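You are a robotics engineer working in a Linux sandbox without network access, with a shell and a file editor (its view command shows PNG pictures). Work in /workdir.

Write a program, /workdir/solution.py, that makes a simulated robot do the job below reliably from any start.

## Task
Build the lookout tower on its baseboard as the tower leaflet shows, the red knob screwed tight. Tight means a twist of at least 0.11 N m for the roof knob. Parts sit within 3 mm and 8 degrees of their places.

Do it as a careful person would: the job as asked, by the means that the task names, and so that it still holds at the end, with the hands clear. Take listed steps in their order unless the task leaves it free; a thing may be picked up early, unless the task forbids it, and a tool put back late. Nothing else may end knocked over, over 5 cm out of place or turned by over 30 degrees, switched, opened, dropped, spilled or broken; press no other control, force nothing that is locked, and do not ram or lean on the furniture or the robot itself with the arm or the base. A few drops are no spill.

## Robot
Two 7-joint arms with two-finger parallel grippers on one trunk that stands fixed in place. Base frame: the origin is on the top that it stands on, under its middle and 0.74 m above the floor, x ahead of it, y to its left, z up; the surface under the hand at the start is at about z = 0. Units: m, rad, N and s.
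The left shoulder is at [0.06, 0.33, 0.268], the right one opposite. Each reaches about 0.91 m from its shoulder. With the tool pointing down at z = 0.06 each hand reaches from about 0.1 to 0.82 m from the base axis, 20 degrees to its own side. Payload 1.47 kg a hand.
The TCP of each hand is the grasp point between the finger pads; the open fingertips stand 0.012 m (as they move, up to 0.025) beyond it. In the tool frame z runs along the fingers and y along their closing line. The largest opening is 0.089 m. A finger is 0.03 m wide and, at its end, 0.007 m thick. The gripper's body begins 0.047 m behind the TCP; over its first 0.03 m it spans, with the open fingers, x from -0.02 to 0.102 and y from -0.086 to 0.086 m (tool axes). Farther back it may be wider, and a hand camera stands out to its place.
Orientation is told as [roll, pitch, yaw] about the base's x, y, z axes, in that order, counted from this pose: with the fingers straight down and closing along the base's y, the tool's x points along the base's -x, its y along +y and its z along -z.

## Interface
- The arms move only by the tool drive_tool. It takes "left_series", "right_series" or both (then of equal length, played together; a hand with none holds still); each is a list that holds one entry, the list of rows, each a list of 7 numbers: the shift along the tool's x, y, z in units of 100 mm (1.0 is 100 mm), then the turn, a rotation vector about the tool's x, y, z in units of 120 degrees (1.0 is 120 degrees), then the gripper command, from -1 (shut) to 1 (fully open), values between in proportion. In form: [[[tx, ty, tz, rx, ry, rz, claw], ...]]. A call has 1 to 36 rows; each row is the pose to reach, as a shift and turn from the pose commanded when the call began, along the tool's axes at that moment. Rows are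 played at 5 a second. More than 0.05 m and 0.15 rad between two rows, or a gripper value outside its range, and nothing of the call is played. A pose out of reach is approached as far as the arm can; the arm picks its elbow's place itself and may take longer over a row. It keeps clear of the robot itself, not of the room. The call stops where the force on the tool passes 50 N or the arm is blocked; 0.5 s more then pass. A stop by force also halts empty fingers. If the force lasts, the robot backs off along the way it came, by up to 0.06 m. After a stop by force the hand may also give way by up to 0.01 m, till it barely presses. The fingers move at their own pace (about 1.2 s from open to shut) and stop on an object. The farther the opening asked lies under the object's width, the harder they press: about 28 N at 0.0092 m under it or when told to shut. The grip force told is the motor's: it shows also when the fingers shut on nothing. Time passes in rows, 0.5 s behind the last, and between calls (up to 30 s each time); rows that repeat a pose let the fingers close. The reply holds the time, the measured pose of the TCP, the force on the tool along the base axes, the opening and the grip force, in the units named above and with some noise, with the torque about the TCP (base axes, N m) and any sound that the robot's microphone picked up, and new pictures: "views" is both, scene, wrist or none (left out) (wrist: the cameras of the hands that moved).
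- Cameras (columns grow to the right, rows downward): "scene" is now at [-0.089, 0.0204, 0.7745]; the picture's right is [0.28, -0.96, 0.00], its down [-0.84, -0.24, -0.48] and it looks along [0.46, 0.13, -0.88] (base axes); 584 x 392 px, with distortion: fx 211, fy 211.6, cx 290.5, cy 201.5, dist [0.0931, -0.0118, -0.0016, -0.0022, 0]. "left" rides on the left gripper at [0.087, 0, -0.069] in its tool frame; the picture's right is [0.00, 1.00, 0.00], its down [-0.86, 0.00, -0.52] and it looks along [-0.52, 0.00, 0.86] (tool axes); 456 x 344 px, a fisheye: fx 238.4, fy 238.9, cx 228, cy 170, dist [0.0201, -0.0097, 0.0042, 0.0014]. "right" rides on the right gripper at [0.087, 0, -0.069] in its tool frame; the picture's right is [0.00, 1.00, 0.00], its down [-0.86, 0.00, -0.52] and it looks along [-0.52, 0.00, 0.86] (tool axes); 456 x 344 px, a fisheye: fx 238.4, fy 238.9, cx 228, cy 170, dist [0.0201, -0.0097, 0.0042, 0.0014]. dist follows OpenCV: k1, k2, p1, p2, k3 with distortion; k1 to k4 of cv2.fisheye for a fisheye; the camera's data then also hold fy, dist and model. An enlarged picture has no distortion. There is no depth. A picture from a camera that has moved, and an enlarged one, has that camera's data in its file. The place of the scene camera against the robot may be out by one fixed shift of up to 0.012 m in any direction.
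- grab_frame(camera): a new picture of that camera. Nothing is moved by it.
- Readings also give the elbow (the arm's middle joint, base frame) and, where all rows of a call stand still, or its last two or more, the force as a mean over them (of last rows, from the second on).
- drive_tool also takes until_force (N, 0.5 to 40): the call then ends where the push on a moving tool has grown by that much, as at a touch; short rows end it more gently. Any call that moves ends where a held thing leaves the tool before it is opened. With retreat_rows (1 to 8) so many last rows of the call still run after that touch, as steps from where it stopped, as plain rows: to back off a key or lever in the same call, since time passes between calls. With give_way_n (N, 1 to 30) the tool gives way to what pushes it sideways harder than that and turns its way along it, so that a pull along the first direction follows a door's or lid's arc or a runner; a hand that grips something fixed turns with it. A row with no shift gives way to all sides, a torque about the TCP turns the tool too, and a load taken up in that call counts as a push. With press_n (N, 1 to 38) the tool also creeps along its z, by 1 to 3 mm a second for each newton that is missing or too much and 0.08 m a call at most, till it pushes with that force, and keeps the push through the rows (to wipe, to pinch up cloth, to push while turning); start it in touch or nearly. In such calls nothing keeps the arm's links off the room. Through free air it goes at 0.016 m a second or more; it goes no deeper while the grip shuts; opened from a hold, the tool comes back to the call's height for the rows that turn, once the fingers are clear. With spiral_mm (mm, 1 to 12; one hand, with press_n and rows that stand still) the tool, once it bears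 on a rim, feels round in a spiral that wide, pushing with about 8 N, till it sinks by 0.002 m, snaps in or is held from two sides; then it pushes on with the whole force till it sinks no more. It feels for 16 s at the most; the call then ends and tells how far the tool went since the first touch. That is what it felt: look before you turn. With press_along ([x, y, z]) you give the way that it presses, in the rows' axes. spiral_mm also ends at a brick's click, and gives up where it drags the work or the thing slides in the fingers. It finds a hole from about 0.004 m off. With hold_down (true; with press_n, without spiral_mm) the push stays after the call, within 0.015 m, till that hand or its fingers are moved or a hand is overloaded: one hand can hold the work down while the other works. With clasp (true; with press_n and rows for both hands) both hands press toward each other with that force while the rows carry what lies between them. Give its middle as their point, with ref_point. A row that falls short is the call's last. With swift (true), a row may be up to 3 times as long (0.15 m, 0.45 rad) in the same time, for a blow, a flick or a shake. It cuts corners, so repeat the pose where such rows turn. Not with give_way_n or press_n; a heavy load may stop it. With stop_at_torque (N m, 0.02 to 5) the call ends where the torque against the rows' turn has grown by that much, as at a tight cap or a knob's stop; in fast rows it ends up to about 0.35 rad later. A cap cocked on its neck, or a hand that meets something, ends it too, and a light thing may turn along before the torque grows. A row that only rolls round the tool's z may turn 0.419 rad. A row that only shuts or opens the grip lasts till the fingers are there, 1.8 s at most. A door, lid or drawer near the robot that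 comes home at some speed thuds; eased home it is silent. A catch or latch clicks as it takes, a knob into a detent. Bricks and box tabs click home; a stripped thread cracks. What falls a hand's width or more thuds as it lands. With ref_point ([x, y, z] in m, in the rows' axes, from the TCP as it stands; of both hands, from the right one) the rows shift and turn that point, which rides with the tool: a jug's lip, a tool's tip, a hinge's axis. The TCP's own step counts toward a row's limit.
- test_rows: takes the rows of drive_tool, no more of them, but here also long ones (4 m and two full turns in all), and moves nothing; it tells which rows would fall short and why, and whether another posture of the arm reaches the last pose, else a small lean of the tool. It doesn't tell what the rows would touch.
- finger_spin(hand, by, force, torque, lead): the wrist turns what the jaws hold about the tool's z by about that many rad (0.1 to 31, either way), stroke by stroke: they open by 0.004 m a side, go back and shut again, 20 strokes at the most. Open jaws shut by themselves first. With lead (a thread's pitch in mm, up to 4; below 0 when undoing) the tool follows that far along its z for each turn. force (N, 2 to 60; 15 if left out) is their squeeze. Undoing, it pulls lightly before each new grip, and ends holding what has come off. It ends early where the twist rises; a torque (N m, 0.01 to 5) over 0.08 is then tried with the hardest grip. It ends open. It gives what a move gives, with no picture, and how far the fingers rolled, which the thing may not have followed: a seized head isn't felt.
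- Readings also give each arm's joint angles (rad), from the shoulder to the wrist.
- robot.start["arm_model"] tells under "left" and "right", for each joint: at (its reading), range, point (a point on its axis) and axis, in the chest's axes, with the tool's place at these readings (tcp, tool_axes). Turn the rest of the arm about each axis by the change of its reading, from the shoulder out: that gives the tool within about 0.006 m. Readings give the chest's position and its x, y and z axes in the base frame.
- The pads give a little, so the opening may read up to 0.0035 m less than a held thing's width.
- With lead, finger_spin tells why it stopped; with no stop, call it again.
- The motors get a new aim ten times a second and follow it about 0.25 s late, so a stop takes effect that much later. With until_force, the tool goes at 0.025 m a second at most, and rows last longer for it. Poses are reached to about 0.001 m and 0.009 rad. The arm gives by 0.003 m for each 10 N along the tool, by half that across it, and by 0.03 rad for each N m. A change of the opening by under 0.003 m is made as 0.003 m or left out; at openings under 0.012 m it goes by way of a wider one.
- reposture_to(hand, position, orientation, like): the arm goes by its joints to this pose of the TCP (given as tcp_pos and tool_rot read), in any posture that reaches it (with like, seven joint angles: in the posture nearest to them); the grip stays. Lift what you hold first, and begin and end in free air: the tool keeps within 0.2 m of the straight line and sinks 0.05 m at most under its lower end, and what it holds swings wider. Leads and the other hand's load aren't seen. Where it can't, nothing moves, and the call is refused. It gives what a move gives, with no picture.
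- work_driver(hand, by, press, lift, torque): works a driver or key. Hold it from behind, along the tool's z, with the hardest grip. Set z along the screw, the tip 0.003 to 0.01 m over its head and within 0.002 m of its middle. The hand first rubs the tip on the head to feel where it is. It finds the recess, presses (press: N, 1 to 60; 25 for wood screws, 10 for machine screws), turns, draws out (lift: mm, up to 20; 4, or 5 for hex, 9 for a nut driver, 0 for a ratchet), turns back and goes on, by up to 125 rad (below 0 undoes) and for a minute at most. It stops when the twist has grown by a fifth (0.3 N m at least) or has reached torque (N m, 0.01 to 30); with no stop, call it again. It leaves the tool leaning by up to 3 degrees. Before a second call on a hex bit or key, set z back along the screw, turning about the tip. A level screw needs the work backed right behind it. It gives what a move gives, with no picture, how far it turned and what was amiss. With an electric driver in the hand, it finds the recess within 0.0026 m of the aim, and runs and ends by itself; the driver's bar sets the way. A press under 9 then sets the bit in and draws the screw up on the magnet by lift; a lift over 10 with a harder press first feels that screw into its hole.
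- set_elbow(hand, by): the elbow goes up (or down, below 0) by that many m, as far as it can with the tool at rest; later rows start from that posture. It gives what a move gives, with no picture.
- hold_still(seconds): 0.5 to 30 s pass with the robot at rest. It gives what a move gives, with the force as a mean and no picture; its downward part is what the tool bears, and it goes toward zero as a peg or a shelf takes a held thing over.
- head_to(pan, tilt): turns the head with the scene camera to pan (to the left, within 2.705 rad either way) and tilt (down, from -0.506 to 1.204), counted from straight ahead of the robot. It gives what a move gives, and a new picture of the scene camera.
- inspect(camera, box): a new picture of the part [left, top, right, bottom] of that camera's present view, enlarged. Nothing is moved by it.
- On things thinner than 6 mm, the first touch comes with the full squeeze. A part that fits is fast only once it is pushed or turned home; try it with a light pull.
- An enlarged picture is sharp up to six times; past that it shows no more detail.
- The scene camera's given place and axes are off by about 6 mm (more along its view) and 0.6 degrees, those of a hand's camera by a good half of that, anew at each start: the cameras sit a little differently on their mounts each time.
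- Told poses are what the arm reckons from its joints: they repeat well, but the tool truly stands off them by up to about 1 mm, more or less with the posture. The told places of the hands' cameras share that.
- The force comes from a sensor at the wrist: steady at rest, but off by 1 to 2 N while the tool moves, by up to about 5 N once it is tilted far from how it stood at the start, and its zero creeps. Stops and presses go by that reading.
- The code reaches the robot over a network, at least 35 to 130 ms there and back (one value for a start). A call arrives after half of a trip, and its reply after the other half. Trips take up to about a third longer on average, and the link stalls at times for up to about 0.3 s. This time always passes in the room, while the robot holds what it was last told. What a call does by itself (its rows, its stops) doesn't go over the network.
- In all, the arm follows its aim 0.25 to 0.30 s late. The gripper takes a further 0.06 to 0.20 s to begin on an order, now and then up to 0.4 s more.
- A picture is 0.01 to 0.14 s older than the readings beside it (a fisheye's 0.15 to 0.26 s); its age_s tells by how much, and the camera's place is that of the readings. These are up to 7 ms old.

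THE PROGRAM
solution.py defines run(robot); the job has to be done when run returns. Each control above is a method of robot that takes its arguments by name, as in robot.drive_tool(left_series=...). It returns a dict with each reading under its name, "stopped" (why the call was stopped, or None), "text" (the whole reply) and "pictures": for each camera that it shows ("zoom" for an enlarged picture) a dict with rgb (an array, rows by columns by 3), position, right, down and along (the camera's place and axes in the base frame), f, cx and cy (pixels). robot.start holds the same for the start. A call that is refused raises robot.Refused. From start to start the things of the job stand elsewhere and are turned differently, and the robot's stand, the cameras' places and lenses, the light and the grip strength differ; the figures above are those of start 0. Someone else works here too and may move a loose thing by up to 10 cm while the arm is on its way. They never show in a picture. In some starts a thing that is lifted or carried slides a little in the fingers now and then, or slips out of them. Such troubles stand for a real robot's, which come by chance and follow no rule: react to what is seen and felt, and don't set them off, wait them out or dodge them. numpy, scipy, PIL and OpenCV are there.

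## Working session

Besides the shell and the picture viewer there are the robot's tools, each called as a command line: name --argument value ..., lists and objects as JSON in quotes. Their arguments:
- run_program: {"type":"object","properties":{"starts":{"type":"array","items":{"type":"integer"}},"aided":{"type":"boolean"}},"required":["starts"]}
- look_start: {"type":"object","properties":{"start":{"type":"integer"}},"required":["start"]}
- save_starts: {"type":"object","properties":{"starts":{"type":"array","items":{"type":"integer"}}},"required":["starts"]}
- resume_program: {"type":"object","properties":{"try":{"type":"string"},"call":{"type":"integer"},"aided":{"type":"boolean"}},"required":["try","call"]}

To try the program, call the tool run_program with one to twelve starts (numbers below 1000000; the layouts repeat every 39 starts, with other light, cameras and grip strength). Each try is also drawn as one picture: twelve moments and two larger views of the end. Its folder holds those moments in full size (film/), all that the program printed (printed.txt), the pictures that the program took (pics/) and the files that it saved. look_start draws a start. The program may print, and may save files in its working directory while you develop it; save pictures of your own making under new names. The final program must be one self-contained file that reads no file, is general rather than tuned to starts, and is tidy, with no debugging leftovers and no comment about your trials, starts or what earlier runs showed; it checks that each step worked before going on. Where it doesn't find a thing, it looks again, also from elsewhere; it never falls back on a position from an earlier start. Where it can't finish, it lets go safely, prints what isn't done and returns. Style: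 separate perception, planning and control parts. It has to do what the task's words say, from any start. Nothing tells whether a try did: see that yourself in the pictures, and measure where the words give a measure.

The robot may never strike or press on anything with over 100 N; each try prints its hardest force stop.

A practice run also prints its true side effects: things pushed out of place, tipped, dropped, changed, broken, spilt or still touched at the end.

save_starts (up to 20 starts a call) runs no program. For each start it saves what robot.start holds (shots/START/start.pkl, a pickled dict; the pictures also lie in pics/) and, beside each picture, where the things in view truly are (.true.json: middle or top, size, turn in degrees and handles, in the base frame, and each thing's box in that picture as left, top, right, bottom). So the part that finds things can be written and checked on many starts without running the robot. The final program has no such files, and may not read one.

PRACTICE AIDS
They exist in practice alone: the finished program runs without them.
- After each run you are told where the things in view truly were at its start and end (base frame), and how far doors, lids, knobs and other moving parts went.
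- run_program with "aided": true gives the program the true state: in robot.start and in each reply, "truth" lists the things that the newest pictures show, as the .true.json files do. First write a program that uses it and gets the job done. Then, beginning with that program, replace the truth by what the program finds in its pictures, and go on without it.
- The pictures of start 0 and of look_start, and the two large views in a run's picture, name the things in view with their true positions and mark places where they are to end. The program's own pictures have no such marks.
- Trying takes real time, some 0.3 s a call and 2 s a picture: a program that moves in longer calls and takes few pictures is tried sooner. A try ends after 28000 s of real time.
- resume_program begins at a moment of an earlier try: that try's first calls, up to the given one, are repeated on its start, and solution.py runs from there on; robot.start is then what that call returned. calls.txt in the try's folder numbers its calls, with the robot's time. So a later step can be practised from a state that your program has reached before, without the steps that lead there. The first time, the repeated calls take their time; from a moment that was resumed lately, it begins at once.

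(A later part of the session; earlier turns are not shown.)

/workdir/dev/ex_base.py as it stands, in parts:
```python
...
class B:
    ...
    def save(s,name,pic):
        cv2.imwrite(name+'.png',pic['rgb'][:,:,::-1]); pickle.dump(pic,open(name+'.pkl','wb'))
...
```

run_program --starts '[126,127,128,129,130,131,132,133,134,135,136,137]'

```text
start 126: the program ran to its end; ended at 1018 s after 462 calls; force stops 0; side effects: none; picture: runs/042_start126/film.png
truly, at the start (base frame, m): tower baseboard middle [0.299, 0.022, 0.018], turned 137.0 degrees; tower leg middle [0.232, 0.387, 0.067], turned -93.0 degrees; tower leg middle [0.229, 0.326, 0.067], turned -93.0 degrees; tower leg middle [0.225, 0.264, 0.067], turned -93.0 degrees; tower leg middle [0.222, 0.202, 0.067], turned -93.0 degrees; brace frame middle [0.37, 0.337, 0.022], turned -93.0 degrees; tower platform middle [0.19, -0.234, 0.06], turned 50.0 degrees; lookout room middle [0.288, -0.444, 0.031], turned 162.0 degrees; tower roof middle [0.408, -0.186, 0.025], turned 93.0 degrees; toy ladder middle [0.436, 0.21, 0.077], turned -23.0 degrees; roof knob middle [0.339, -0.366, 0.021], turned -108.0 degrees; steamer leaflet middle [0.604, 0.185, 0.133], turned -90.0 degrees; tower leaflet middle [0.604, -0.275, 0.133], turned -90.0 degrees; lookout board middle [0.335, -0.326, 0.005], turned -92.0 degrees; trestle board middle [0.317, 0.289, 0.009], turned -93.0 degrees
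truly, at the end (base frame, m): tower baseboard middle [0.299, 0.022, 0.018], turned 137.0 degrees; tower leg middle [0.287, 0.061, 0.079], turned 106.0 degrees; tower leg middle [0.291, -0.04, 0.079], turned -156.0 degrees; tower leg middle [0.238, 0.009, 0.079], turned -122.0 degrees; tower leg middle [0.34, 0.012, 0.079], turned -119.0 degrees; brace frame middle [0.289, 0.011, 0.074], turned 136.0 degrees; tower platform middle [0.289, 0.011, 0.178], turned -44.0 degrees; lookout room middle [0.289, 0.011, 0.16], turned -134.0 degrees; tower roof middle [0.289, 0.011, 0.2], turned -134.0 degrees; toy ladder middle [0.336, 0.06, 0.089], turned -43.0 degrees; roof knob middle [0.289, 0.011, 0.234], turned 161.0 degrees; long notched log middle [0.372, -0.749, 0.145], turned -91.0 degrees; short rough log middle [0.172, -0.75, 0.137], turned -92.0 degrees; long rough log middle [0.218, -0.77, 0.137], turned -91.0 degrees; shortest rough log middle [0.125, -0.74, 0.137], turned -90.0 degrees; mitre lock knob middle [0.017, -0.72, 0.187], turned to -0.0 degrees (shut 0.0, open 120.0)
truly, parts that move: mitre lock knob turns from 0 (shut) to 120 (open) degrees: -0 at the start, -0 to -0 on the way, -0 at the end
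The knob took a twist of 0.16 N m.
The tower is built.

start 127: the program ran to its end; ended at 1161 s after 551 calls; force stops 0; side effects: none; picture: runs/042_start127/film.png
truly, at the start (base frame, m): tower baseboard middle [0.344, 0.178, 0.018], turned 69.0 degrees; tower leg middle [0.24, 0.571, 0.067], turned -88.0 degrees; tower leg middle [0.242, 0.509, 0.067], turned -88.0 degrees; tower leg middle [0.244, 0.447, 0.067], turned -88.0 degrees; tower leg middle [0.245, 0.385, 0.067], turned -88.0 degrees; brace frame middle [0.382, 0.532, 0.022], turned -88.0 degrees; tower platform middle [0.231, -0.254, 0.061], turned 77.0 degrees; lookout room middle [0.397, -0.225, 0.031], turned -98.0 degrees; tower roof middle [0.37, -0.033, 0.027], turned 171.0 degrees; toy ladder middle [0.097, 0.577, 0.007], turned 69.0 degrees; roof knob middle [0.349, -0.138, 0.021], turned -11.0 degrees; tower leaflet middle [0.604, -0.075, 0.133], turned -90.0 degrees; lookout board middle [0.329, -0.165, 0.005], turned -81.0 degrees; trestle board middle [0.333, 0.48, 0.009], turned -88.0 degrees
truly, at the end (base frame, m): tower baseboard middle [0.344, 0.178, 0.018], turned 69.0 degrees; tower leg middle [0.35, 0.137, 0.079], turned -177.0 degrees; tower leg middle [0.376, 0.204, 0.079], turned -176.0 degrees; tower leg middle [0.309, 0.23, 0.079], turned -140.0 degrees; tower leg middle [0.283, 0.162, 0.079], turned -139.0 degrees; brace frame middle [0.33, 0.183, 0.074], turned 159.0 degrees; tower platform middle [0.33, 0.183, 0.178], turned 69.0 degrees; lookout room middle [0.33, 0.183, 0.16], turned -21.0 degrees; tower roof middle [0.33, 0.183, 0.2], turned 159.0 degrees; toy ladder middle [0.393, 0.159, 0.089], turned -111.0 degrees; roof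 knob middle [0.33, 0.183, 0.234], turned -16.0 degrees; long rough log middle [0.218, -0.57, 0.137], turned -91.0 degrees; long notched log middle [0.372, -0.549, 0.145], turned -91.0 degrees; short rough log middle [0.172, -0.55, 0.137], turned -92.0 degrees; longest rough log middle [0.305, -0.6, 0.137], turned -89.0 degrees; long notched log middle [0.407, -0.55, 0.145], turned -91.0 degrees
truly, parts that move: mitre gauge head turns from 0 (shut) to 60 (open) degrees: -0 at the start, -0 to -0 on the way, -0 at the end
roof: something has been moved
The knob took a twist of 0.16 N m.
ladder: the ladder is not where it was
The tower is built.

start 128: the program ran to its end; ended at 1280 s after 608 calls; force stops 0; side effects: none; picture: runs/042_start128/film.png
truly, at the start (base frame, m): tower baseboard middle [0.302, -0.036, 0.018], turned -136.0 degrees; tower leg middle [0.249, 0.383, 0.067], turned -94.0 degrees; tower leg middle [0.245, 0.321, 0.067], turned -94.0 degrees; tower leg middle [0.24, 0.259, 0.067], turned -94.0 degrees; tower leg middle [0.236, 0.197, 0.067], turned -94.0 degrees; brace frame middle [0.386, 0.33, 0.022], turned -94.0 degrees; tower platform middle [0.249, -0.263, 0.061], turned -143.0 degrees; lookout room middle [0.173, -0.446, 0.029], turned -158.0 degrees; tower roof middle [0.427, -0.499, 0.027], turned -157.0 degrees; toy ladder middle [0.194, 0.258, 0.077], turned 102.0 degrees; roof knob middle [0.299, -0.44, 0.021], turned 21.0 degrees; long notched log middle [0.442, -0.75, 0.145], turned -90.0 degrees; long notched log middle [0.407, -0.75, 0.145], turned -91.0 degrees; long notched log middle [0.477, -0.751, 0.145], turned -90.0 degrees; lookout board middle [0.329, -0.364, 0.005], turned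 -94.0 degrees; long notched log middle [0.372, -0.749, 0.145], turned -91.0 degrees
truly, at the end (base frame, m): tower baseboard middle [0.302, -0.037, 0.018], turned -136.0 degrees; tower leg middle [0.261, -0.047, 0.079], turned 121.0 degrees; tower leg middle [0.363, -0.048, 0.079], turned -113.0 degrees; tower leg middle [0.312, -0.098, 0.079], turned -106.0 degrees; tower leg middle [0.313, 0.003, 0.079], turned -15.0 degrees; brace frame middle [0.312, -0.047, 0.074], turned 134.0 degrees; tower platform middle [0.312, -0.047, 0.178], turned 133.0 degrees; lookout room middle [0.312, -0.047, 0.16], turned 133.0 degrees; tower roof middle [0.313, -0.047, 0.2], turned -137.0 degrees; toy ladder middle [0.265, 0.001, 0.089], turned -136.0 degrees; roof knob middle [0.312, -0.047, 0.234], turned 72.0 degrees; long notched log middle [0.372, -0.749, 0.145], turned -91.0 degrees; short rough log middle [0.172, -0.75, 0.137], turned -92.0 degrees; long rough log middle [0.218, -0.77, 0.137], turned -91.0 degrees; shortest rough log middle [0.125, -0.74, 0.137], turned -90.0 degrees; mitre lock knob middle [0.017, -0.72, 0.187], turned to -0.0 degrees (shut 0.0, open 120.0)
truly, parts that move: mitre lock knob turns from 0 (shut) to 120 (open) degrees: -0 at the start, -0 to -0 on the way, -0 at the end; mitre gauge head turns from 0 (shut) to 60 (open) degrees: -0 at the start, -0 to -0 on the way, -0 at the end
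brace frame: the brace frame slipped out of the fingers
lookout room: something has been moved
The knob took a twist of 0.17 N m.
ladder: the ladder slipped out of the fingers
The tower is built.

start 129: the program ran to its end; ended at 1328 s after 584 calls; force stops 0; side effects: none; picture: runs/042_start129/film.png
truly, at the start (base frame, m): tower baseboard middle [0.272, 0.035, 0.018], turned 66.0 degrees; tower leg middle [0.234, 0.485, 0.067], turned -93.0 degrees; tower leg middle [0.231, 0.423, 0.067], turned -93.0 degrees; tower leg middle [0.228, 0.361, 0.067], turned -93.0 degrees; tower leg middle [0.225, 0.299, 0.067], turned -93.0 degrees; brace frame middle [0.372, 0.435, 0.022], turned -93.0 degrees; tower platform middle [0.184, -0.212, 0.06], turned -157.0 degrees; lookout room middle [0.208, -0.379, 0.031], turned 156.0 degrees; tower roof middle [0.34, -0.194, 0.027], turned -176.0 degrees; toy ladder middle [0.197, 0.174, 0.007], turned 168.0 degrees; roof knob middle [0.336, -0.392, 0.021], turned 98.0 degrees; steamer leaflet middle [0.604, 0.285, 0.133], turned -90.0 degrees; lookout board middle [0.333, -0.292, 0.005], turned -91.0 degrees; tower leaflet middle [0.603, -0.185, 0.133], turned -90.0 degrees; trestle board middle [0.319, 0.387, 0.009], turned -93.0 degrees
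truly, at the end (base frame, m): tower baseboard middle [0.272, 0.035, 0.018], turned 66.0 degrees; tower leg middle [0.277, -0.007, 0.079], turned 92.0 degrees; tower leg middle [0.305, 0.059, 0.079], turned -48.0 degrees; tower leg middle [0.239, 0.088, 0.079], turned -135.0 degrees; tower leg middle [0.211, 0.022, 0.079], turned -115.0 degrees; brace frame middle [0.258, 0.041, 0.074], turned 66.0 degrees; tower platform middle [0.258, 0.041, 0.178], turned 156.0 degrees; lookout room middle [0.258, 0.041, 0.16], turned 66.0 degrees; tower roof middle [0.258, 0.041, 0.2], turned -114.0 degrees; toy ladder middle [0.32, 0.014, 0.089], turned 66.0 degrees; roof knob middle [0.258, 0.041, 0.234], turned 106.0 degrees; long notched log middle [0.372, -0.649, 0.145], turned -91.0 degrees; short rough log middle [0.172, -0.65, 0.137], turned -92.0 degrees; long rough log middle [0.218, -0.67, 0.137], turned -91.0 degrees; shortest rough log middle [0.125, -0.64, 0.137], turned -90.0 degrees; long notched log middle [0.407, -0.65, 0.145], turned -91.0 degrees
truly, parts that move: mitre lock knob turns from 0 (shut) to 120 (open) degrees: -0 at the start, -0 to -0 on the way, -0 at the end; mitre gauge head turns from 0 (shut) to 60 (open) degrees: -0 at the start, -0 to -0 on the way, -0 at the end
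knob: the knob is not where it was
The knob took a twist of 0.16 N m.
ladder: the ladder slipped out of the fingers
The tower is built.

start 130: the program ran to its end; ended at 931 s after 442 calls; force stops 0; side effects: none; picture: runs/042_start130/film.png
truly, at the start (base frame, m): tower baseboard middle [0.286, 0.112, 0.018], turned 67.0 degrees; tower leg middle [0.252, 0.532, 0.067], turned -104.0 degrees; tower leg middle [0.238, 0.472, 0.067], turned -104.0 degrees; tower leg middle [0.223, 0.411, 0.067], turned -104.0 degrees; tower leg middle [0.208, 0.351, 0.067], turned -104.0 degrees; brace frame middle [0.378, 0.457, 0.022], turned -104.0 degrees; tower platform middle [0.194, -0.127, 0.061], turned 134.0 degrees; lookout room middle [0.318, -0.319, 0.031], turned 135.0 degrees; tower roof middle [0.344, -0.144, 0.027], turned -106.0 degrees; toy ladder middle [0.424, 0.333, 0.077], turned -32.0 degrees; roof knob middle [0.453, -0.331, 0.018], turned -65.0 degrees; tower leaflet middle [0.597, -0.118, 0.133], turned -89.0 degrees; steamer leaflet middle [0.604, 0.335, 0.133], turned -90.0 degrees; lookout board middle [0.323, -0.213, 0.005], turned -81.0 degrees; trestle board middle [0.318, 0.42, 0.009], turned -104.0 degrees
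truly, at the end (base frame, m): tower baseboard middle [0.286, 0.112, 0.018], turned 67.0 degrees; tower leg middle [0.291, 0.071, 0.079], turned 128.0 degrees; tower leg middle [0.319, 0.137, 0.079], turned 94.0 degrees; tower leg middle [0.252, 0.165, 0.079], turned -150.0 degrees; tower leg middle [0.225, 0.098, 0.079], turned -154.0 degrees; brace frame middle [0.272, 0.118, 0.074], turned 157.0 degrees; tower platform middle [0.272, 0.118, 0.178], turned 157.0 degrees; lookout room middle [0.273, 0.118, 0.16], turned -113.0 degrees; tower roof middle [0.273, 0.118, 0.2], turned -23.0 degrees; toy ladder middle [0.335, 0.092, 0.089], turned -113.0 degrees; roof knob middle [0.272, 0.118, 0.234], turned 147.0 degrees; long rough log middle [0.218, -0.62, 0.137], turned -91.0 degrees; long notched log middle [0.372, -0.599, 0.145], turned -91.0 degrees; short rough log middle [0.172, -0.6, 0.137], turned -92.0 degrees; longest rough log middle [0.305, -0.65, 0.137], turned -89.0 degrees; long notched log middle [0.407, -0.6, 0.145], turned -91.0 degrees
The knob took a twist of 0.17 N m.
The tower is built.

start 131: the program ran to its end; ended at 1106 s after 517 calls; force stops 0; side effects: none; picture: runs/042_start131/film.png
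truly, at the start (base frame, m): tower baseboard middle [0.307, 0.13, 0.018], turned -108.0 degrees; tower leg middle [0.247, 0.51, 0.067], turned -90.0 degrees; tower leg middle [0.247, 0.448, 0.067], turned -90.0 degrees; tower leg middle [0.247, 0.386, 0.067], turned -90.0 degrees; tower leg middle [0.247, 0.324, 0.067], turned -90.0 degrees; brace frame middle [0.387, 0.467, 0.022], turned -90.0 degrees; tower platform middle [0.185, -0.152, 0.061], turned 30.0 degrees; lookout room middle [0.245, -0.31, 0.031], turned 14.0 degrees; tower roof middle [0.363, -0.181, 0.027], turned -59.0 degrees; toy ladder middle [0.147, 0.369, 0.068], turned -83.0 degrees; roof knob middle [0.315, -0.34, 0.021], turned 87.0 degrees; tower leaflet middle [0.595, -0.164, 0.133], turned -91.0 degrees; lookout board middle [0.306, -0.269, 0.005], turned -95.0 degrees; long notched log middle [0.477, -0.65, 0.145], turned -90.0 degrees; long notched log middle [0.442, -0.65, 0.145], turned -90.0 degrees; long notched log middle [0.407, -0.65, 0.145], turned -91.0 degrees
truly, at the end (base frame, m): tower baseboard middle [0.307, 0.13, 0.018], turned -108.0 degrees; tower leg middle [0.298, 0.171, 0.079], turned 141.0 degrees; tower leg middle [0.277, 0.102, 0.079], turned -157.0 degrees; tower leg middle [0.345, 0.081, 0.079], turned -117.0 degrees; tower leg middle [0.367, 0.149, 0.079], turned -109.0 degrees; brace frame middle [0.322, 0.126, 0.074], turned -108.0 degrees; tower platform middle [0.322, 0.126, 0.178], turned -18.0 degrees; lookout room middle [0.322, 0.126, 0.16], turned 72.0 degrees; tower roof middle [0.322, 0.125, 0.2], turned 72.0 degrees; toy ladder middle [0.257, 0.146, 0.089], turned 72.0 degrees; roof knob middle [0.322, 0.126, 0.234], turned -149.0 degrees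; long notched log middle [0.372, -0.649, 0.145], turned -90.0 degrees; short rough log middle [0.172, -0.65, 0.137], turned -91.0 degrees; long rough log middle [0.218, -0.67, 0.137], turned -91.0 degrees; shortest rough log middle [0.125, -0.64, 0.137], turned -90.0 degrees; long notched log middle [0.407, -0.65, 0.145], turned -91.0 degrees
truly, parts that move: mitre lock knob turns from 0 (shut) to 120 (open) degrees: -0 at the start, -0 to -0 on the way, -0 at the end
knob: the knob is not where it was
The knob took a twist of 0.17 N m.
The tower is built.

start 132: the program ran to its end; ended at 1135 s after 533 calls; force stops 0; side effects: none; picture: runs/042_start132/film.png
truly, at the start (base frame, m): tower baseboard middle [0.321, -0.074, 0.018], turned -180.0 degrees; tower leg middle [0.219, 0.375, 0.067], turned -95.0 degrees; tower leg middle [0.214, 0.313, 0.067], turned -95.0 degrees; tower leg middle [0.208, 0.251, 0.067], turned -95.0 degrees; tower leg middle [0.203, 0.19, 0.067], turned -95.0 degrees; brace frame middle [0.355, 0.32, 0.022], turned -95.0 degrees; tower platform middle [0.212, -0.362, 0.061], turned 77.0 degrees; lookout room middle [0.176, -0.495, 0.031], turned 89.0 degrees; tower roof middle [0.368, -0.274, 0.027], turned 160.0 degrees; toy ladder middle [0.292, 0.234, 0.077], turned -152.0 degrees; roof knob middle [0.463, -0.437, 0.012], turned 22.0 degrees; tower leaflet middle [0.58, -0.299, 0.133], turned -91.0 degrees; steamer leaflet middle [0.604, 0.185, 0.133], turned -90.0 degrees; lookout board middle [0.284, -0.382, 0.005], turned -95.0 degrees; long notched log middle [0.407, -0.75, 0.145], turned -91.0 degrees; long notched log middle [0.442, -0.75, 0.145], turned -90.0 degrees
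truly, at the end (base frame, m): tower baseboard middle [0.322, -0.074, 0.018], turned -180.0 degrees; tower leg middle [0.285, -0.053, 0.079], turned -112.0 degrees; tower leg middle [0.286, -0.125, 0.079], turned -78.0 degrees; tower leg middle [0.358, -0.124, 0.079], turned -97.0 degrees; tower leg middle [0.357, -0.053, 0.079], turned -26.0 degrees; brace frame middle [0.321, -0.089, 0.074], turned 180.0 degrees; tower platform middle [0.321, -0.088, 0.178], turned 0.0 degrees; lookout room middle [0.321, -0.088, 0.16], turned 0.0 degrees; tower roof middle [0.322, -0.088, 0.2], turned 0.0 degrees; toy ladder middle [0.322, -0.02, 0.089], turned 0.0 degrees; roof knob middle [0.321, -0.088, 0.234], turned 114.0 degrees; long notched log middle [0.372, -0.749, 0.145], turned -90.0 degrees; short rough log middle [0.172, -0.75, 0.137], turned -91.0 degrees; long rough log middle [0.218, -0.77, 0.137], turned -91.0 degrees; shortest rough log middle [0.125, -0.74, 0.137], turned -90.0 degrees; mitre lock knob middle [0.017, -0.72, 0.187], turned to -0.0 degrees (shut 0.0, open 120.0)
truly, parts that move: mitre lock knob turns from 0 (shut) to 120 (open) degrees: -0 at the start, -0 to -0 on the way, -0 at the end; mitre gauge head turns from 0 (shut) to 60 (open) degrees: -0 at the start, -0 to -0 on the way, -0 at the end
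roof: the roof slipped out of the fingers
The knob took a twist of 0.20 N m.
The tower is built.

start 133: the program ran to its end; ended at 1165 s after 532 calls; force stops 0; side effects: none; picture: runs/042_start133/film.png
truly, at the start (base frame, m): tower baseboard middle [0.304, -0.103, 0.018], turned 71.0 degrees; tower leg middle [0.195, 0.338, 0.067], turned -90.0 degrees; tower leg middle [0.195, 0.276, 0.067], turned -90.0 degrees; tower leg middle [0.195, 0.214, 0.067], turned -90.0 degrees; tower leg middle [0.195, 0.152, 0.067], turned -90.0 degrees; brace frame middle [0.335, 0.295, 0.022], turned -90.0 degrees; tower platform middle [0.213, -0.406, 0.061], turned 37.0 degrees; lookout room middle [0.437, -0.433, 0.031], turned -172.0 degrees; tower roof middle [0.356, -0.282, 0.027], turned 87.0 degrees; toy ladder middle [0.484, 0.163, 0.042], turned -90.0 degrees; roof knob middle [0.374, -0.505, 0.021], turned -167.0 degrees; steamer leaflet middle [0.604, 0.185, 0.133], turned -90.0 degrees; long notched log middle [0.372, -0.749, 0.145], turned -91.0 degrees; long notched log middle [0.407, -0.75, 0.145], turned -91.0 degrees; long notched log middle [0.442, -0.75, 0.145], turned -90.0 degrees; long notched log middle [0.477, -0.751, 0.145], turned -90.0 degrees
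truly, at the end (base frame, m): tower baseboard middle [0.304, -0.102, 0.018], turned 71.0 degrees; tower leg middle [0.245, -0.12, 0.079], turned -131.0 degrees; tower leg middle [0.268, -0.052, 0.079], turned 4.0 degrees; tower leg middle [0.336, -0.075, 0.079], turned 4.0 degrees; tower leg middle [0.313, -0.143, 0.079], turned -107.0 degrees; brace frame middle [0.29, -0.098, 0.074], turned 71.0 degrees; tower platform middle [0.29, -0.098, 0.178], turned -109.0 degrees; lookout room middle [0.291, -0.098, 0.16], turned -109.0 degrees; tower roof middle [0.291, -0.098, 0.2], turned 160.0 degrees; toy ladder middle [0.354, -0.12, 0.089], turned 71.0 degrees; roof knob middle [0.29, -0.098, 0.234], turned 106.0 degrees; long notched log middle [0.372, -0.749, 0.145], turned -91.0 degrees; short rough log middle [0.172, -0.75, 0.137], turned -92.0 degrees; long rough log middle [0.218, -0.77, 0.137], turned -91.0 degrees; shortest rough log middle [0.125, -0.74, 0.137], turned -90.0 degrees; mitre lock knob middle [0.017, -0.72, 0.187], turned to -0.0 degrees (shut 0.0, open 120.0)
truly, parts that move: mitre lock knob turns from 0 (shut) to 120 (open) degrees: -0 at the start, -0 to -0 on the way, -0 at the end
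knob: the knob is not where it was
The knob took a twist of 0.18 N m.
The tower is built.

start 134: the program ran to its end; ended at 1055 s after 492 calls; force stops 0; side effects: none; picture: runs/042_start134/film.png
truly, at the start (base frame, m): tower baseboard middle [0.259, 0.005, 0.018], turned -14.0 degrees; tower leg middle [0.179, 0.381, 0.067], turned -90.0 degrees; tower leg middle [0.179, 0.319, 0.067], turned -90.0 degrees; tower leg middle [0.18, 0.257, 0.067], turned -90.0 degrees; tower leg middle [0.18, 0.195, 0.067], turned -90.0 degrees; brace frame middle [0.319, 0.339, 0.022], turned -90.0 degrees; tower platform middle [0.187, -0.228, 0.061], turned 96.0 degrees; lookout room middle [0.241, -0.487, 0.029], turned 107.0 degrees; tower roof middle [0.386, -0.229, 0.026], turned 21.0 degrees; toy ladder middle [0.232, 0.223, 0.077], turned -31.0 degrees; roof knob middle [0.27, -0.357, 0.021], turned 140.0 degrees; steamer leaflet middle [0.604, 0.185, 0.133], turned -90.0 degrees; tower leaflet middle [0.589, -0.259, 0.133], turned -90.0 degrees; lookout board middle [0.3, -0.352, 0.005], turned -101.0 degrees; trestle board middle [0.269, 0.288, 0.009], turned -90.0 degrees
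truly, at the end (base frame, m): tower baseboard middle [0.259, 0.004, 0.018], turned -14.0 degrees; tower leg middle [0.219, -0.008, 0.079], turned -140.0 degrees; tower leg middle [0.305, 0.046, 0.079], turned -26.0 degrees; tower leg middle [0.236, 0.062, 0.079], turned 128.0 degrees; tower leg middle [0.289, -0.024, 0.079], turned 39.0 degrees; brace frame middle [0.262, 0.019, 0.074], turned -14.0 degrees; tower platform middle [0.262, 0.019, 0.178], turned -14.0 degrees; lookout room middle [0.262, 0.02, 0.16], turned 76.0 degrees; tower roof middle [0.262, 0.02, 0.2], turned -104.0 degrees; toy ladder middle [0.246, -0.047, 0.089], turned 166.0 degrees; roof knob middle [0.262, 0.019, 0.234], turned 88.0 degrees; long notched log middle [0.372, -0.749, 0.145], turned -91.0 degrees; short rough log middle [0.172, -0.75, 0.137], turned -92.0 degrees; long rough log middle [0.218, -0.77, 0.137], turned -91.0 degrees; shortest rough log middle [0.125, -0.74, 0.137], turned -90.0 degrees; mitre lock knob middle [0.017, -0.72, 0.187], turned to -0.0 degrees (shut 0.0, open 120.0)
truly, parts that move: mitre lock knob turns from 0 (shut) to 120 (open) degrees: -0 at the start, -0 to -0 on the way, -0 at the end
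The knob took a twist of 0.19 N m.
The tower is built.

start 135: the program ran to its end; ended at 979 s after 446 calls; force stops 0; side effects: none; picture: runs/042_start135/film.png
truly, at the start (base frame, m): tower baseboard middle [0.253, 0.151, 0.018], turned 26.0 degrees; tower leg middle [0.259, 0.529, 0.067], turned -93.0 degrees; tower leg middle [0.256, 0.468, 0.067], turned -93.0 degrees; tower leg middle [0.253, 0.406, 0.067], turned -93.0 degrees; tower leg middle [0.25, 0.344, 0.067], turned -93.0 degrees; brace frame middle [0.397, 0.48, 0.022], turned -93.0 degrees; tower platform middle [0.189, -0.196, 0.061], turned -97.0 degrees; lookout room middle [0.221, -0.348, 0.031], turned -69.0 degrees; tower roof middle [0.34, -0.087, 0.027], turned 39.0 degrees; toy ladder middle [0.298, 0.462, 0.077], turned -111.0 degrees; roof knob middle [0.411, -0.231, 0.021], turned 38.0 degrees; steamer leaflet middle [0.604, 0.335, 0.133], turned -90.0 degrees; trestle board middle [0.344, 0.432, 0.009], turned -93.0 degrees; tower leaflet middle [0.595, -0.137, 0.133], turned -88.0 degrees; lookout board middle [0.283, -0.221, 0.005], turned -79.0 degrees
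truly, at the end (base frame, m): tower baseboard middle [0.253, 0.15, 0.018], turned 26.0 degrees; tower leg middle [0.23, 0.116, 0.079], turned -170.0 degrees; tower leg middle [0.198, 0.18, 0.079], turned 115.0 degrees; tower leg middle [0.263, 0.212, 0.079], turned -171.0 degrees; tower leg middle [0.295, 0.147, 0.079], turned -40.0 degrees; brace frame middle [0.246, 0.164, 0.074], turned -155.0 degrees; tower platform middle [0.246, 0.164, 0.178], turned 115.0 degrees; lookout room middle [0.247, 0.164, 0.16], turned -154.0 degrees; tower roof middle [0.247, 0.164, 0.2], turned 25.0 degrees; toy ladder middle [0.276, 0.103, 0.089], turned -154.0 degrees; roof knob middle [0.246, 0.164, 0.234], turned -80.0 degrees; long rough log middle [0.218, -0.62, 0.137], turned -91.0 degrees; long notched log middle [0.372, -0.599, 0.145], turned -91.0 degrees; short rough log middle [0.172, -0.6, 0.137], turned -92.0 degrees; longest rough log middle [0.305, -0.65, 0.137], turned -89.0 degrees; shortest rough log middle [0.125, -0.59, 0.137], turned -90.0 degrees
truly, parts that move: mitre lock knob turns from 0 (shut) to 120 (open) degrees: -0 at the start, -0 to -0 on the way, -0 at the end; mitre gauge head turns from 0 (shut) to 60 (open) degrees: -0 at the start, -0 to -0 on the way, -0 at the end
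The knob took a twist of 0.17 N m.
The tower is built.

start 136: the program ran to its end; ended at 1166 s after 552 calls; force stops 0; side effects: none; picture: runs/042_start136/film.png
truly, at the start (base frame, m): tower baseboard middle [0.268, 0.098, 0.018], turned 59.0 degrees; tower leg middle [0.188, 0.474, 0.067], turned -70.0 degrees; tower leg middle [0.21, 0.415, 0.067], turned -70.0 degrees; tower leg middle [0.231, 0.357, 0.067], turned -70.0 degrees; tower leg middle [0.252, 0.299, 0.067], turned -70.0 degrees; brace frame middle [0.335, 0.481, 0.022], turned -70.0 degrees; tower platform middle [0.195, -0.202, 0.061], turned 43.0 degrees; lookout room middle [0.177, -0.349, 0.031], turned -123.0 degrees; tower roof middle [0.377, -0.128, 0.027], turned -98.0 degrees; toy ladder middle [0.353, 0.394, 0.077], turned 96.0 degrees; roof knob middle [0.338, -0.246, 0.021], turned -12.0 degrees; steamer leaflet middle [0.604, 0.285, 0.133], turned -90.0 degrees; tower leaflet middle [0.579, -0.184, 0.133], turned -91.0 degrees; lookout board middle [0.308, -0.24, 0.005], turned -86.0 degrees; trestle board middle [0.305, 0.417, 0.009], turned -70.0 degrees; long notched log middle [0.442, -0.65, 0.145], turned -90.0 degrees
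truly, at the end (base frame, m): tower baseboard middle [0.267, 0.098, 0.018], turned 59.0 degrees; tower leg middle [0.303, 0.118, 0.079], turned -74.0 degrees; tower leg middle [0.242, 0.155, 0.079], turned 136.0 degrees; tower leg middle [0.205, 0.094, 0.079], turned -97.0 degrees; tower leg middle [0.267, 0.057, 0.079], turned 175.0 degrees; brace frame middle [0.254, 0.106, 0.074], turned 149.0 degrees; tower platform middle [0.254, 0.106, 0.178], turned -32.0 degrees; lookout room middle [0.255, 0.106, 0.16], turned -122.0 degrees; tower roof middle [0.255, 0.106, 0.2], turned -32.0 degrees; toy ladder middle [0.312, 0.071, 0.089], turned 59.0 degrees; roof knob middle [0.254, 0.106, 0.234], turned -122.0 degrees; long notched log middle [0.372, -0.649, 0.145], turned -90.0 degrees; short rough log middle [0.172, -0.65, 0.137], turned -91.0 degrees; long rough log middle [0.218, -0.67, 0.137], turned -91.0 degrees; shortest rough log middle [0.125, -0.64, 0.137], turned -90.0 degrees; long notched log middle [0.407, -0.65, 0.145], turned -91.0 degrees
truly, parts that move: mitre lock knob turns from 0 (shut) to 120 (open) degrees: -0 at the start, -0 to -0 on the way, -0 at the end; mitre gauge head turns from 0 (shut) to 60 (open) degrees: -0 at the start, -0 to -0 on the way, -0 at the end
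leg 4: the leg slipped in the fingers
lookout room: something has been moved
The knob took a twist of 0.17 N m.
The tower is built.

start 137: the program ran to its end; ended at 980 s after 447 calls; force stops 0; side effects: none; picture: runs/042_start137/film.png
truly, at the start (base frame, m): tower baseboard middle [0.259, 0.04, 0.018], turned 56.0 degrees; tower leg middle [0.219, 0.512, 0.067], turned -81.0 degrees; tower leg middle [0.228, 0.45, 0.067], turned -81.0 degrees; tower leg middle [0.238, 0.389, 0.067], turned -81.0 degrees; tower leg middle [0.247, 0.328, 0.067], turned -81.0 degrees; brace frame middle [0.364, 0.491, 0.022], turned -81.0 degrees; tower platform middle [0.199, -0.184, 0.061], turned -160.0 degrees; lookout room middle [0.436, -0.337, 0.031], turned -37.0 degrees; tower roof middle [0.441, -0.139, 0.027], turned 173.0 degrees; toy ladder middle [0.279, 0.375, 0.077], turned 87.0 degrees; roof knob middle [0.343, -0.327, 0.021], turned -116.0 degrees; steamer leaflet middle [0.604, 0.335, 0.133], turned -90.0 degrees; tower leaflet middle [0.604, -0.125, 0.133], turned -90.0 degrees; lookout board middle [0.327, -0.243, 0.005], turned -93.0 degrees; trestle board middle [0.322, 0.434, 0.009], turned -81.0 degrees
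truly, at the end (base frame, m): tower baseboard middle [0.259, 0.04, 0.018], turned 56.0 degrees; tower leg middle [0.257, -0.002, 0.079], turned 121.0 degrees; tower leg middle [0.296, 0.058, 0.079], turned -60.0 degrees; tower leg middle [0.197, 0.038, 0.079], turned 130.0 degrees; tower leg middle [0.236, 0.098, 0.079], turned -80.0 degrees; brace frame middle [0.247, 0.048, 0.074], turned 146.0 degrees; tower platform middle [0.247, 0.048, 0.178], turned -123.0 degrees; lookout room middle [0.248, 0.048, 0.16], turned 57.0 degrees; tower roof middle [0.248, 0.048, 0.2], turned -123.0 degrees; toy ladder middle [0.303, 0.011, 0.089], turned 56.0 degrees; roof knob middle [0.247, 0.048, 0.234], turned -121.0 degrees; long rough log middle [0.218, -0.62, 0.137], turned -91.0 degrees; long notched log middle [0.372, -0.599, 0.145], turned -90.0 degrees; short rough log middle [0.172, -0.6, 0.137], turned -91.0 degrees; longest rough log middle [0.305, -0.65, 0.137], turned -89.0 degrees; shortest rough log middle [0.125, -0.59, 0.137], turned -90.0 degrees
truly, parts that move: mitre lock knob turns from 0 (shut) to 120 (open) degrees: -0 at the start, -0 to -0 on the way, -0 at the end; mitre gauge head turns from 0 (shut) to 60 (open) degrees: -0 at the start, -0 to -0 on the way, -0 at the end
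The knob took a twist of 0.16 N m.
The tower is built.
```

```bash
cd /workdir && cmp solution.py runs/042_start137/solution.py && echo same && python - <<'E'
from PIL import Image, ImageDraw
import glob
W=Image.new('RGB',(4*290,3*290))
for i,s in enumerate(range(126,138)):
    im=Image.open(sorted(glob.glob(f'runs/042_start{s}/pics/*_zoom.png'))[-2]).convert('RGB'); im.thumbnail((290,290))
    im=im.rotate(180); ImageDraw.Draw(im).text((3,3),str(s),fill='yellow')
    W.paste(im,(i%4*290,i//4*290))
W.save('/tmp/end.png')
E
```

```text
same
```

View /tmp/end.png

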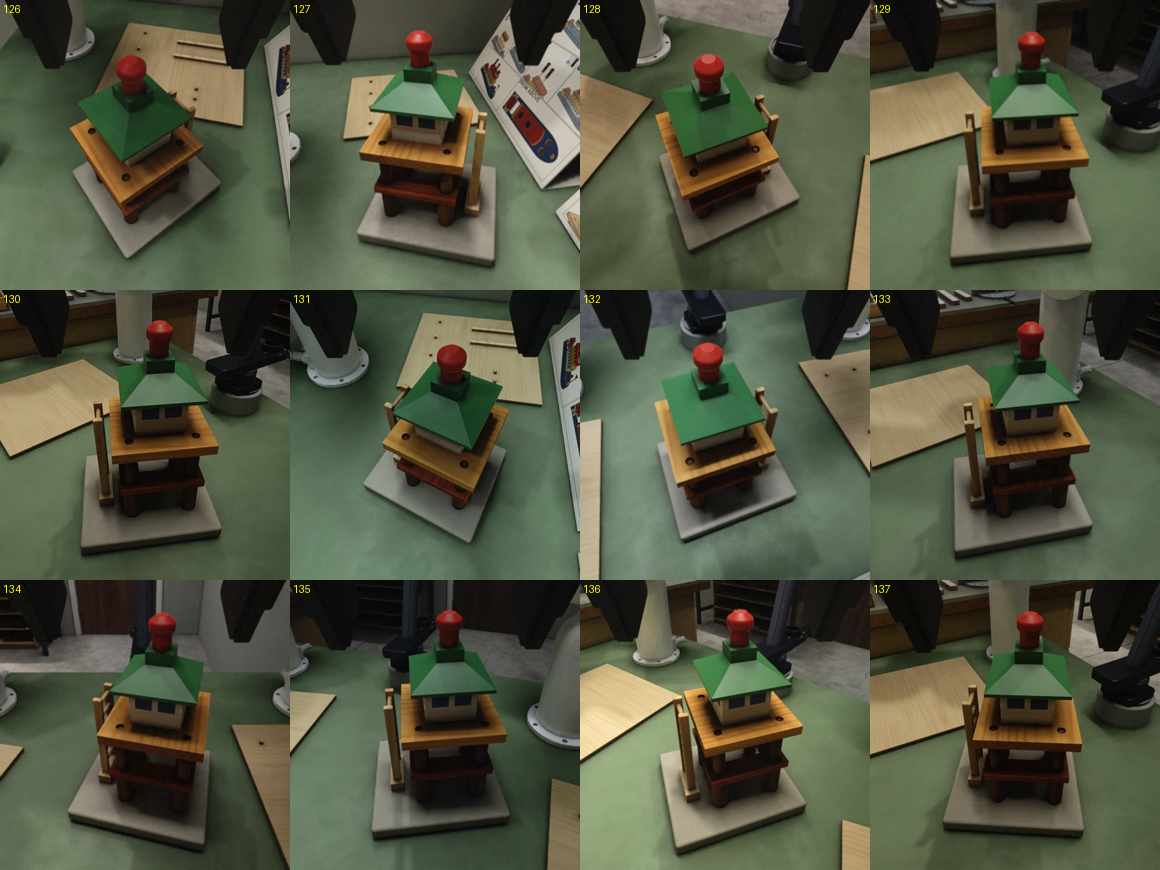

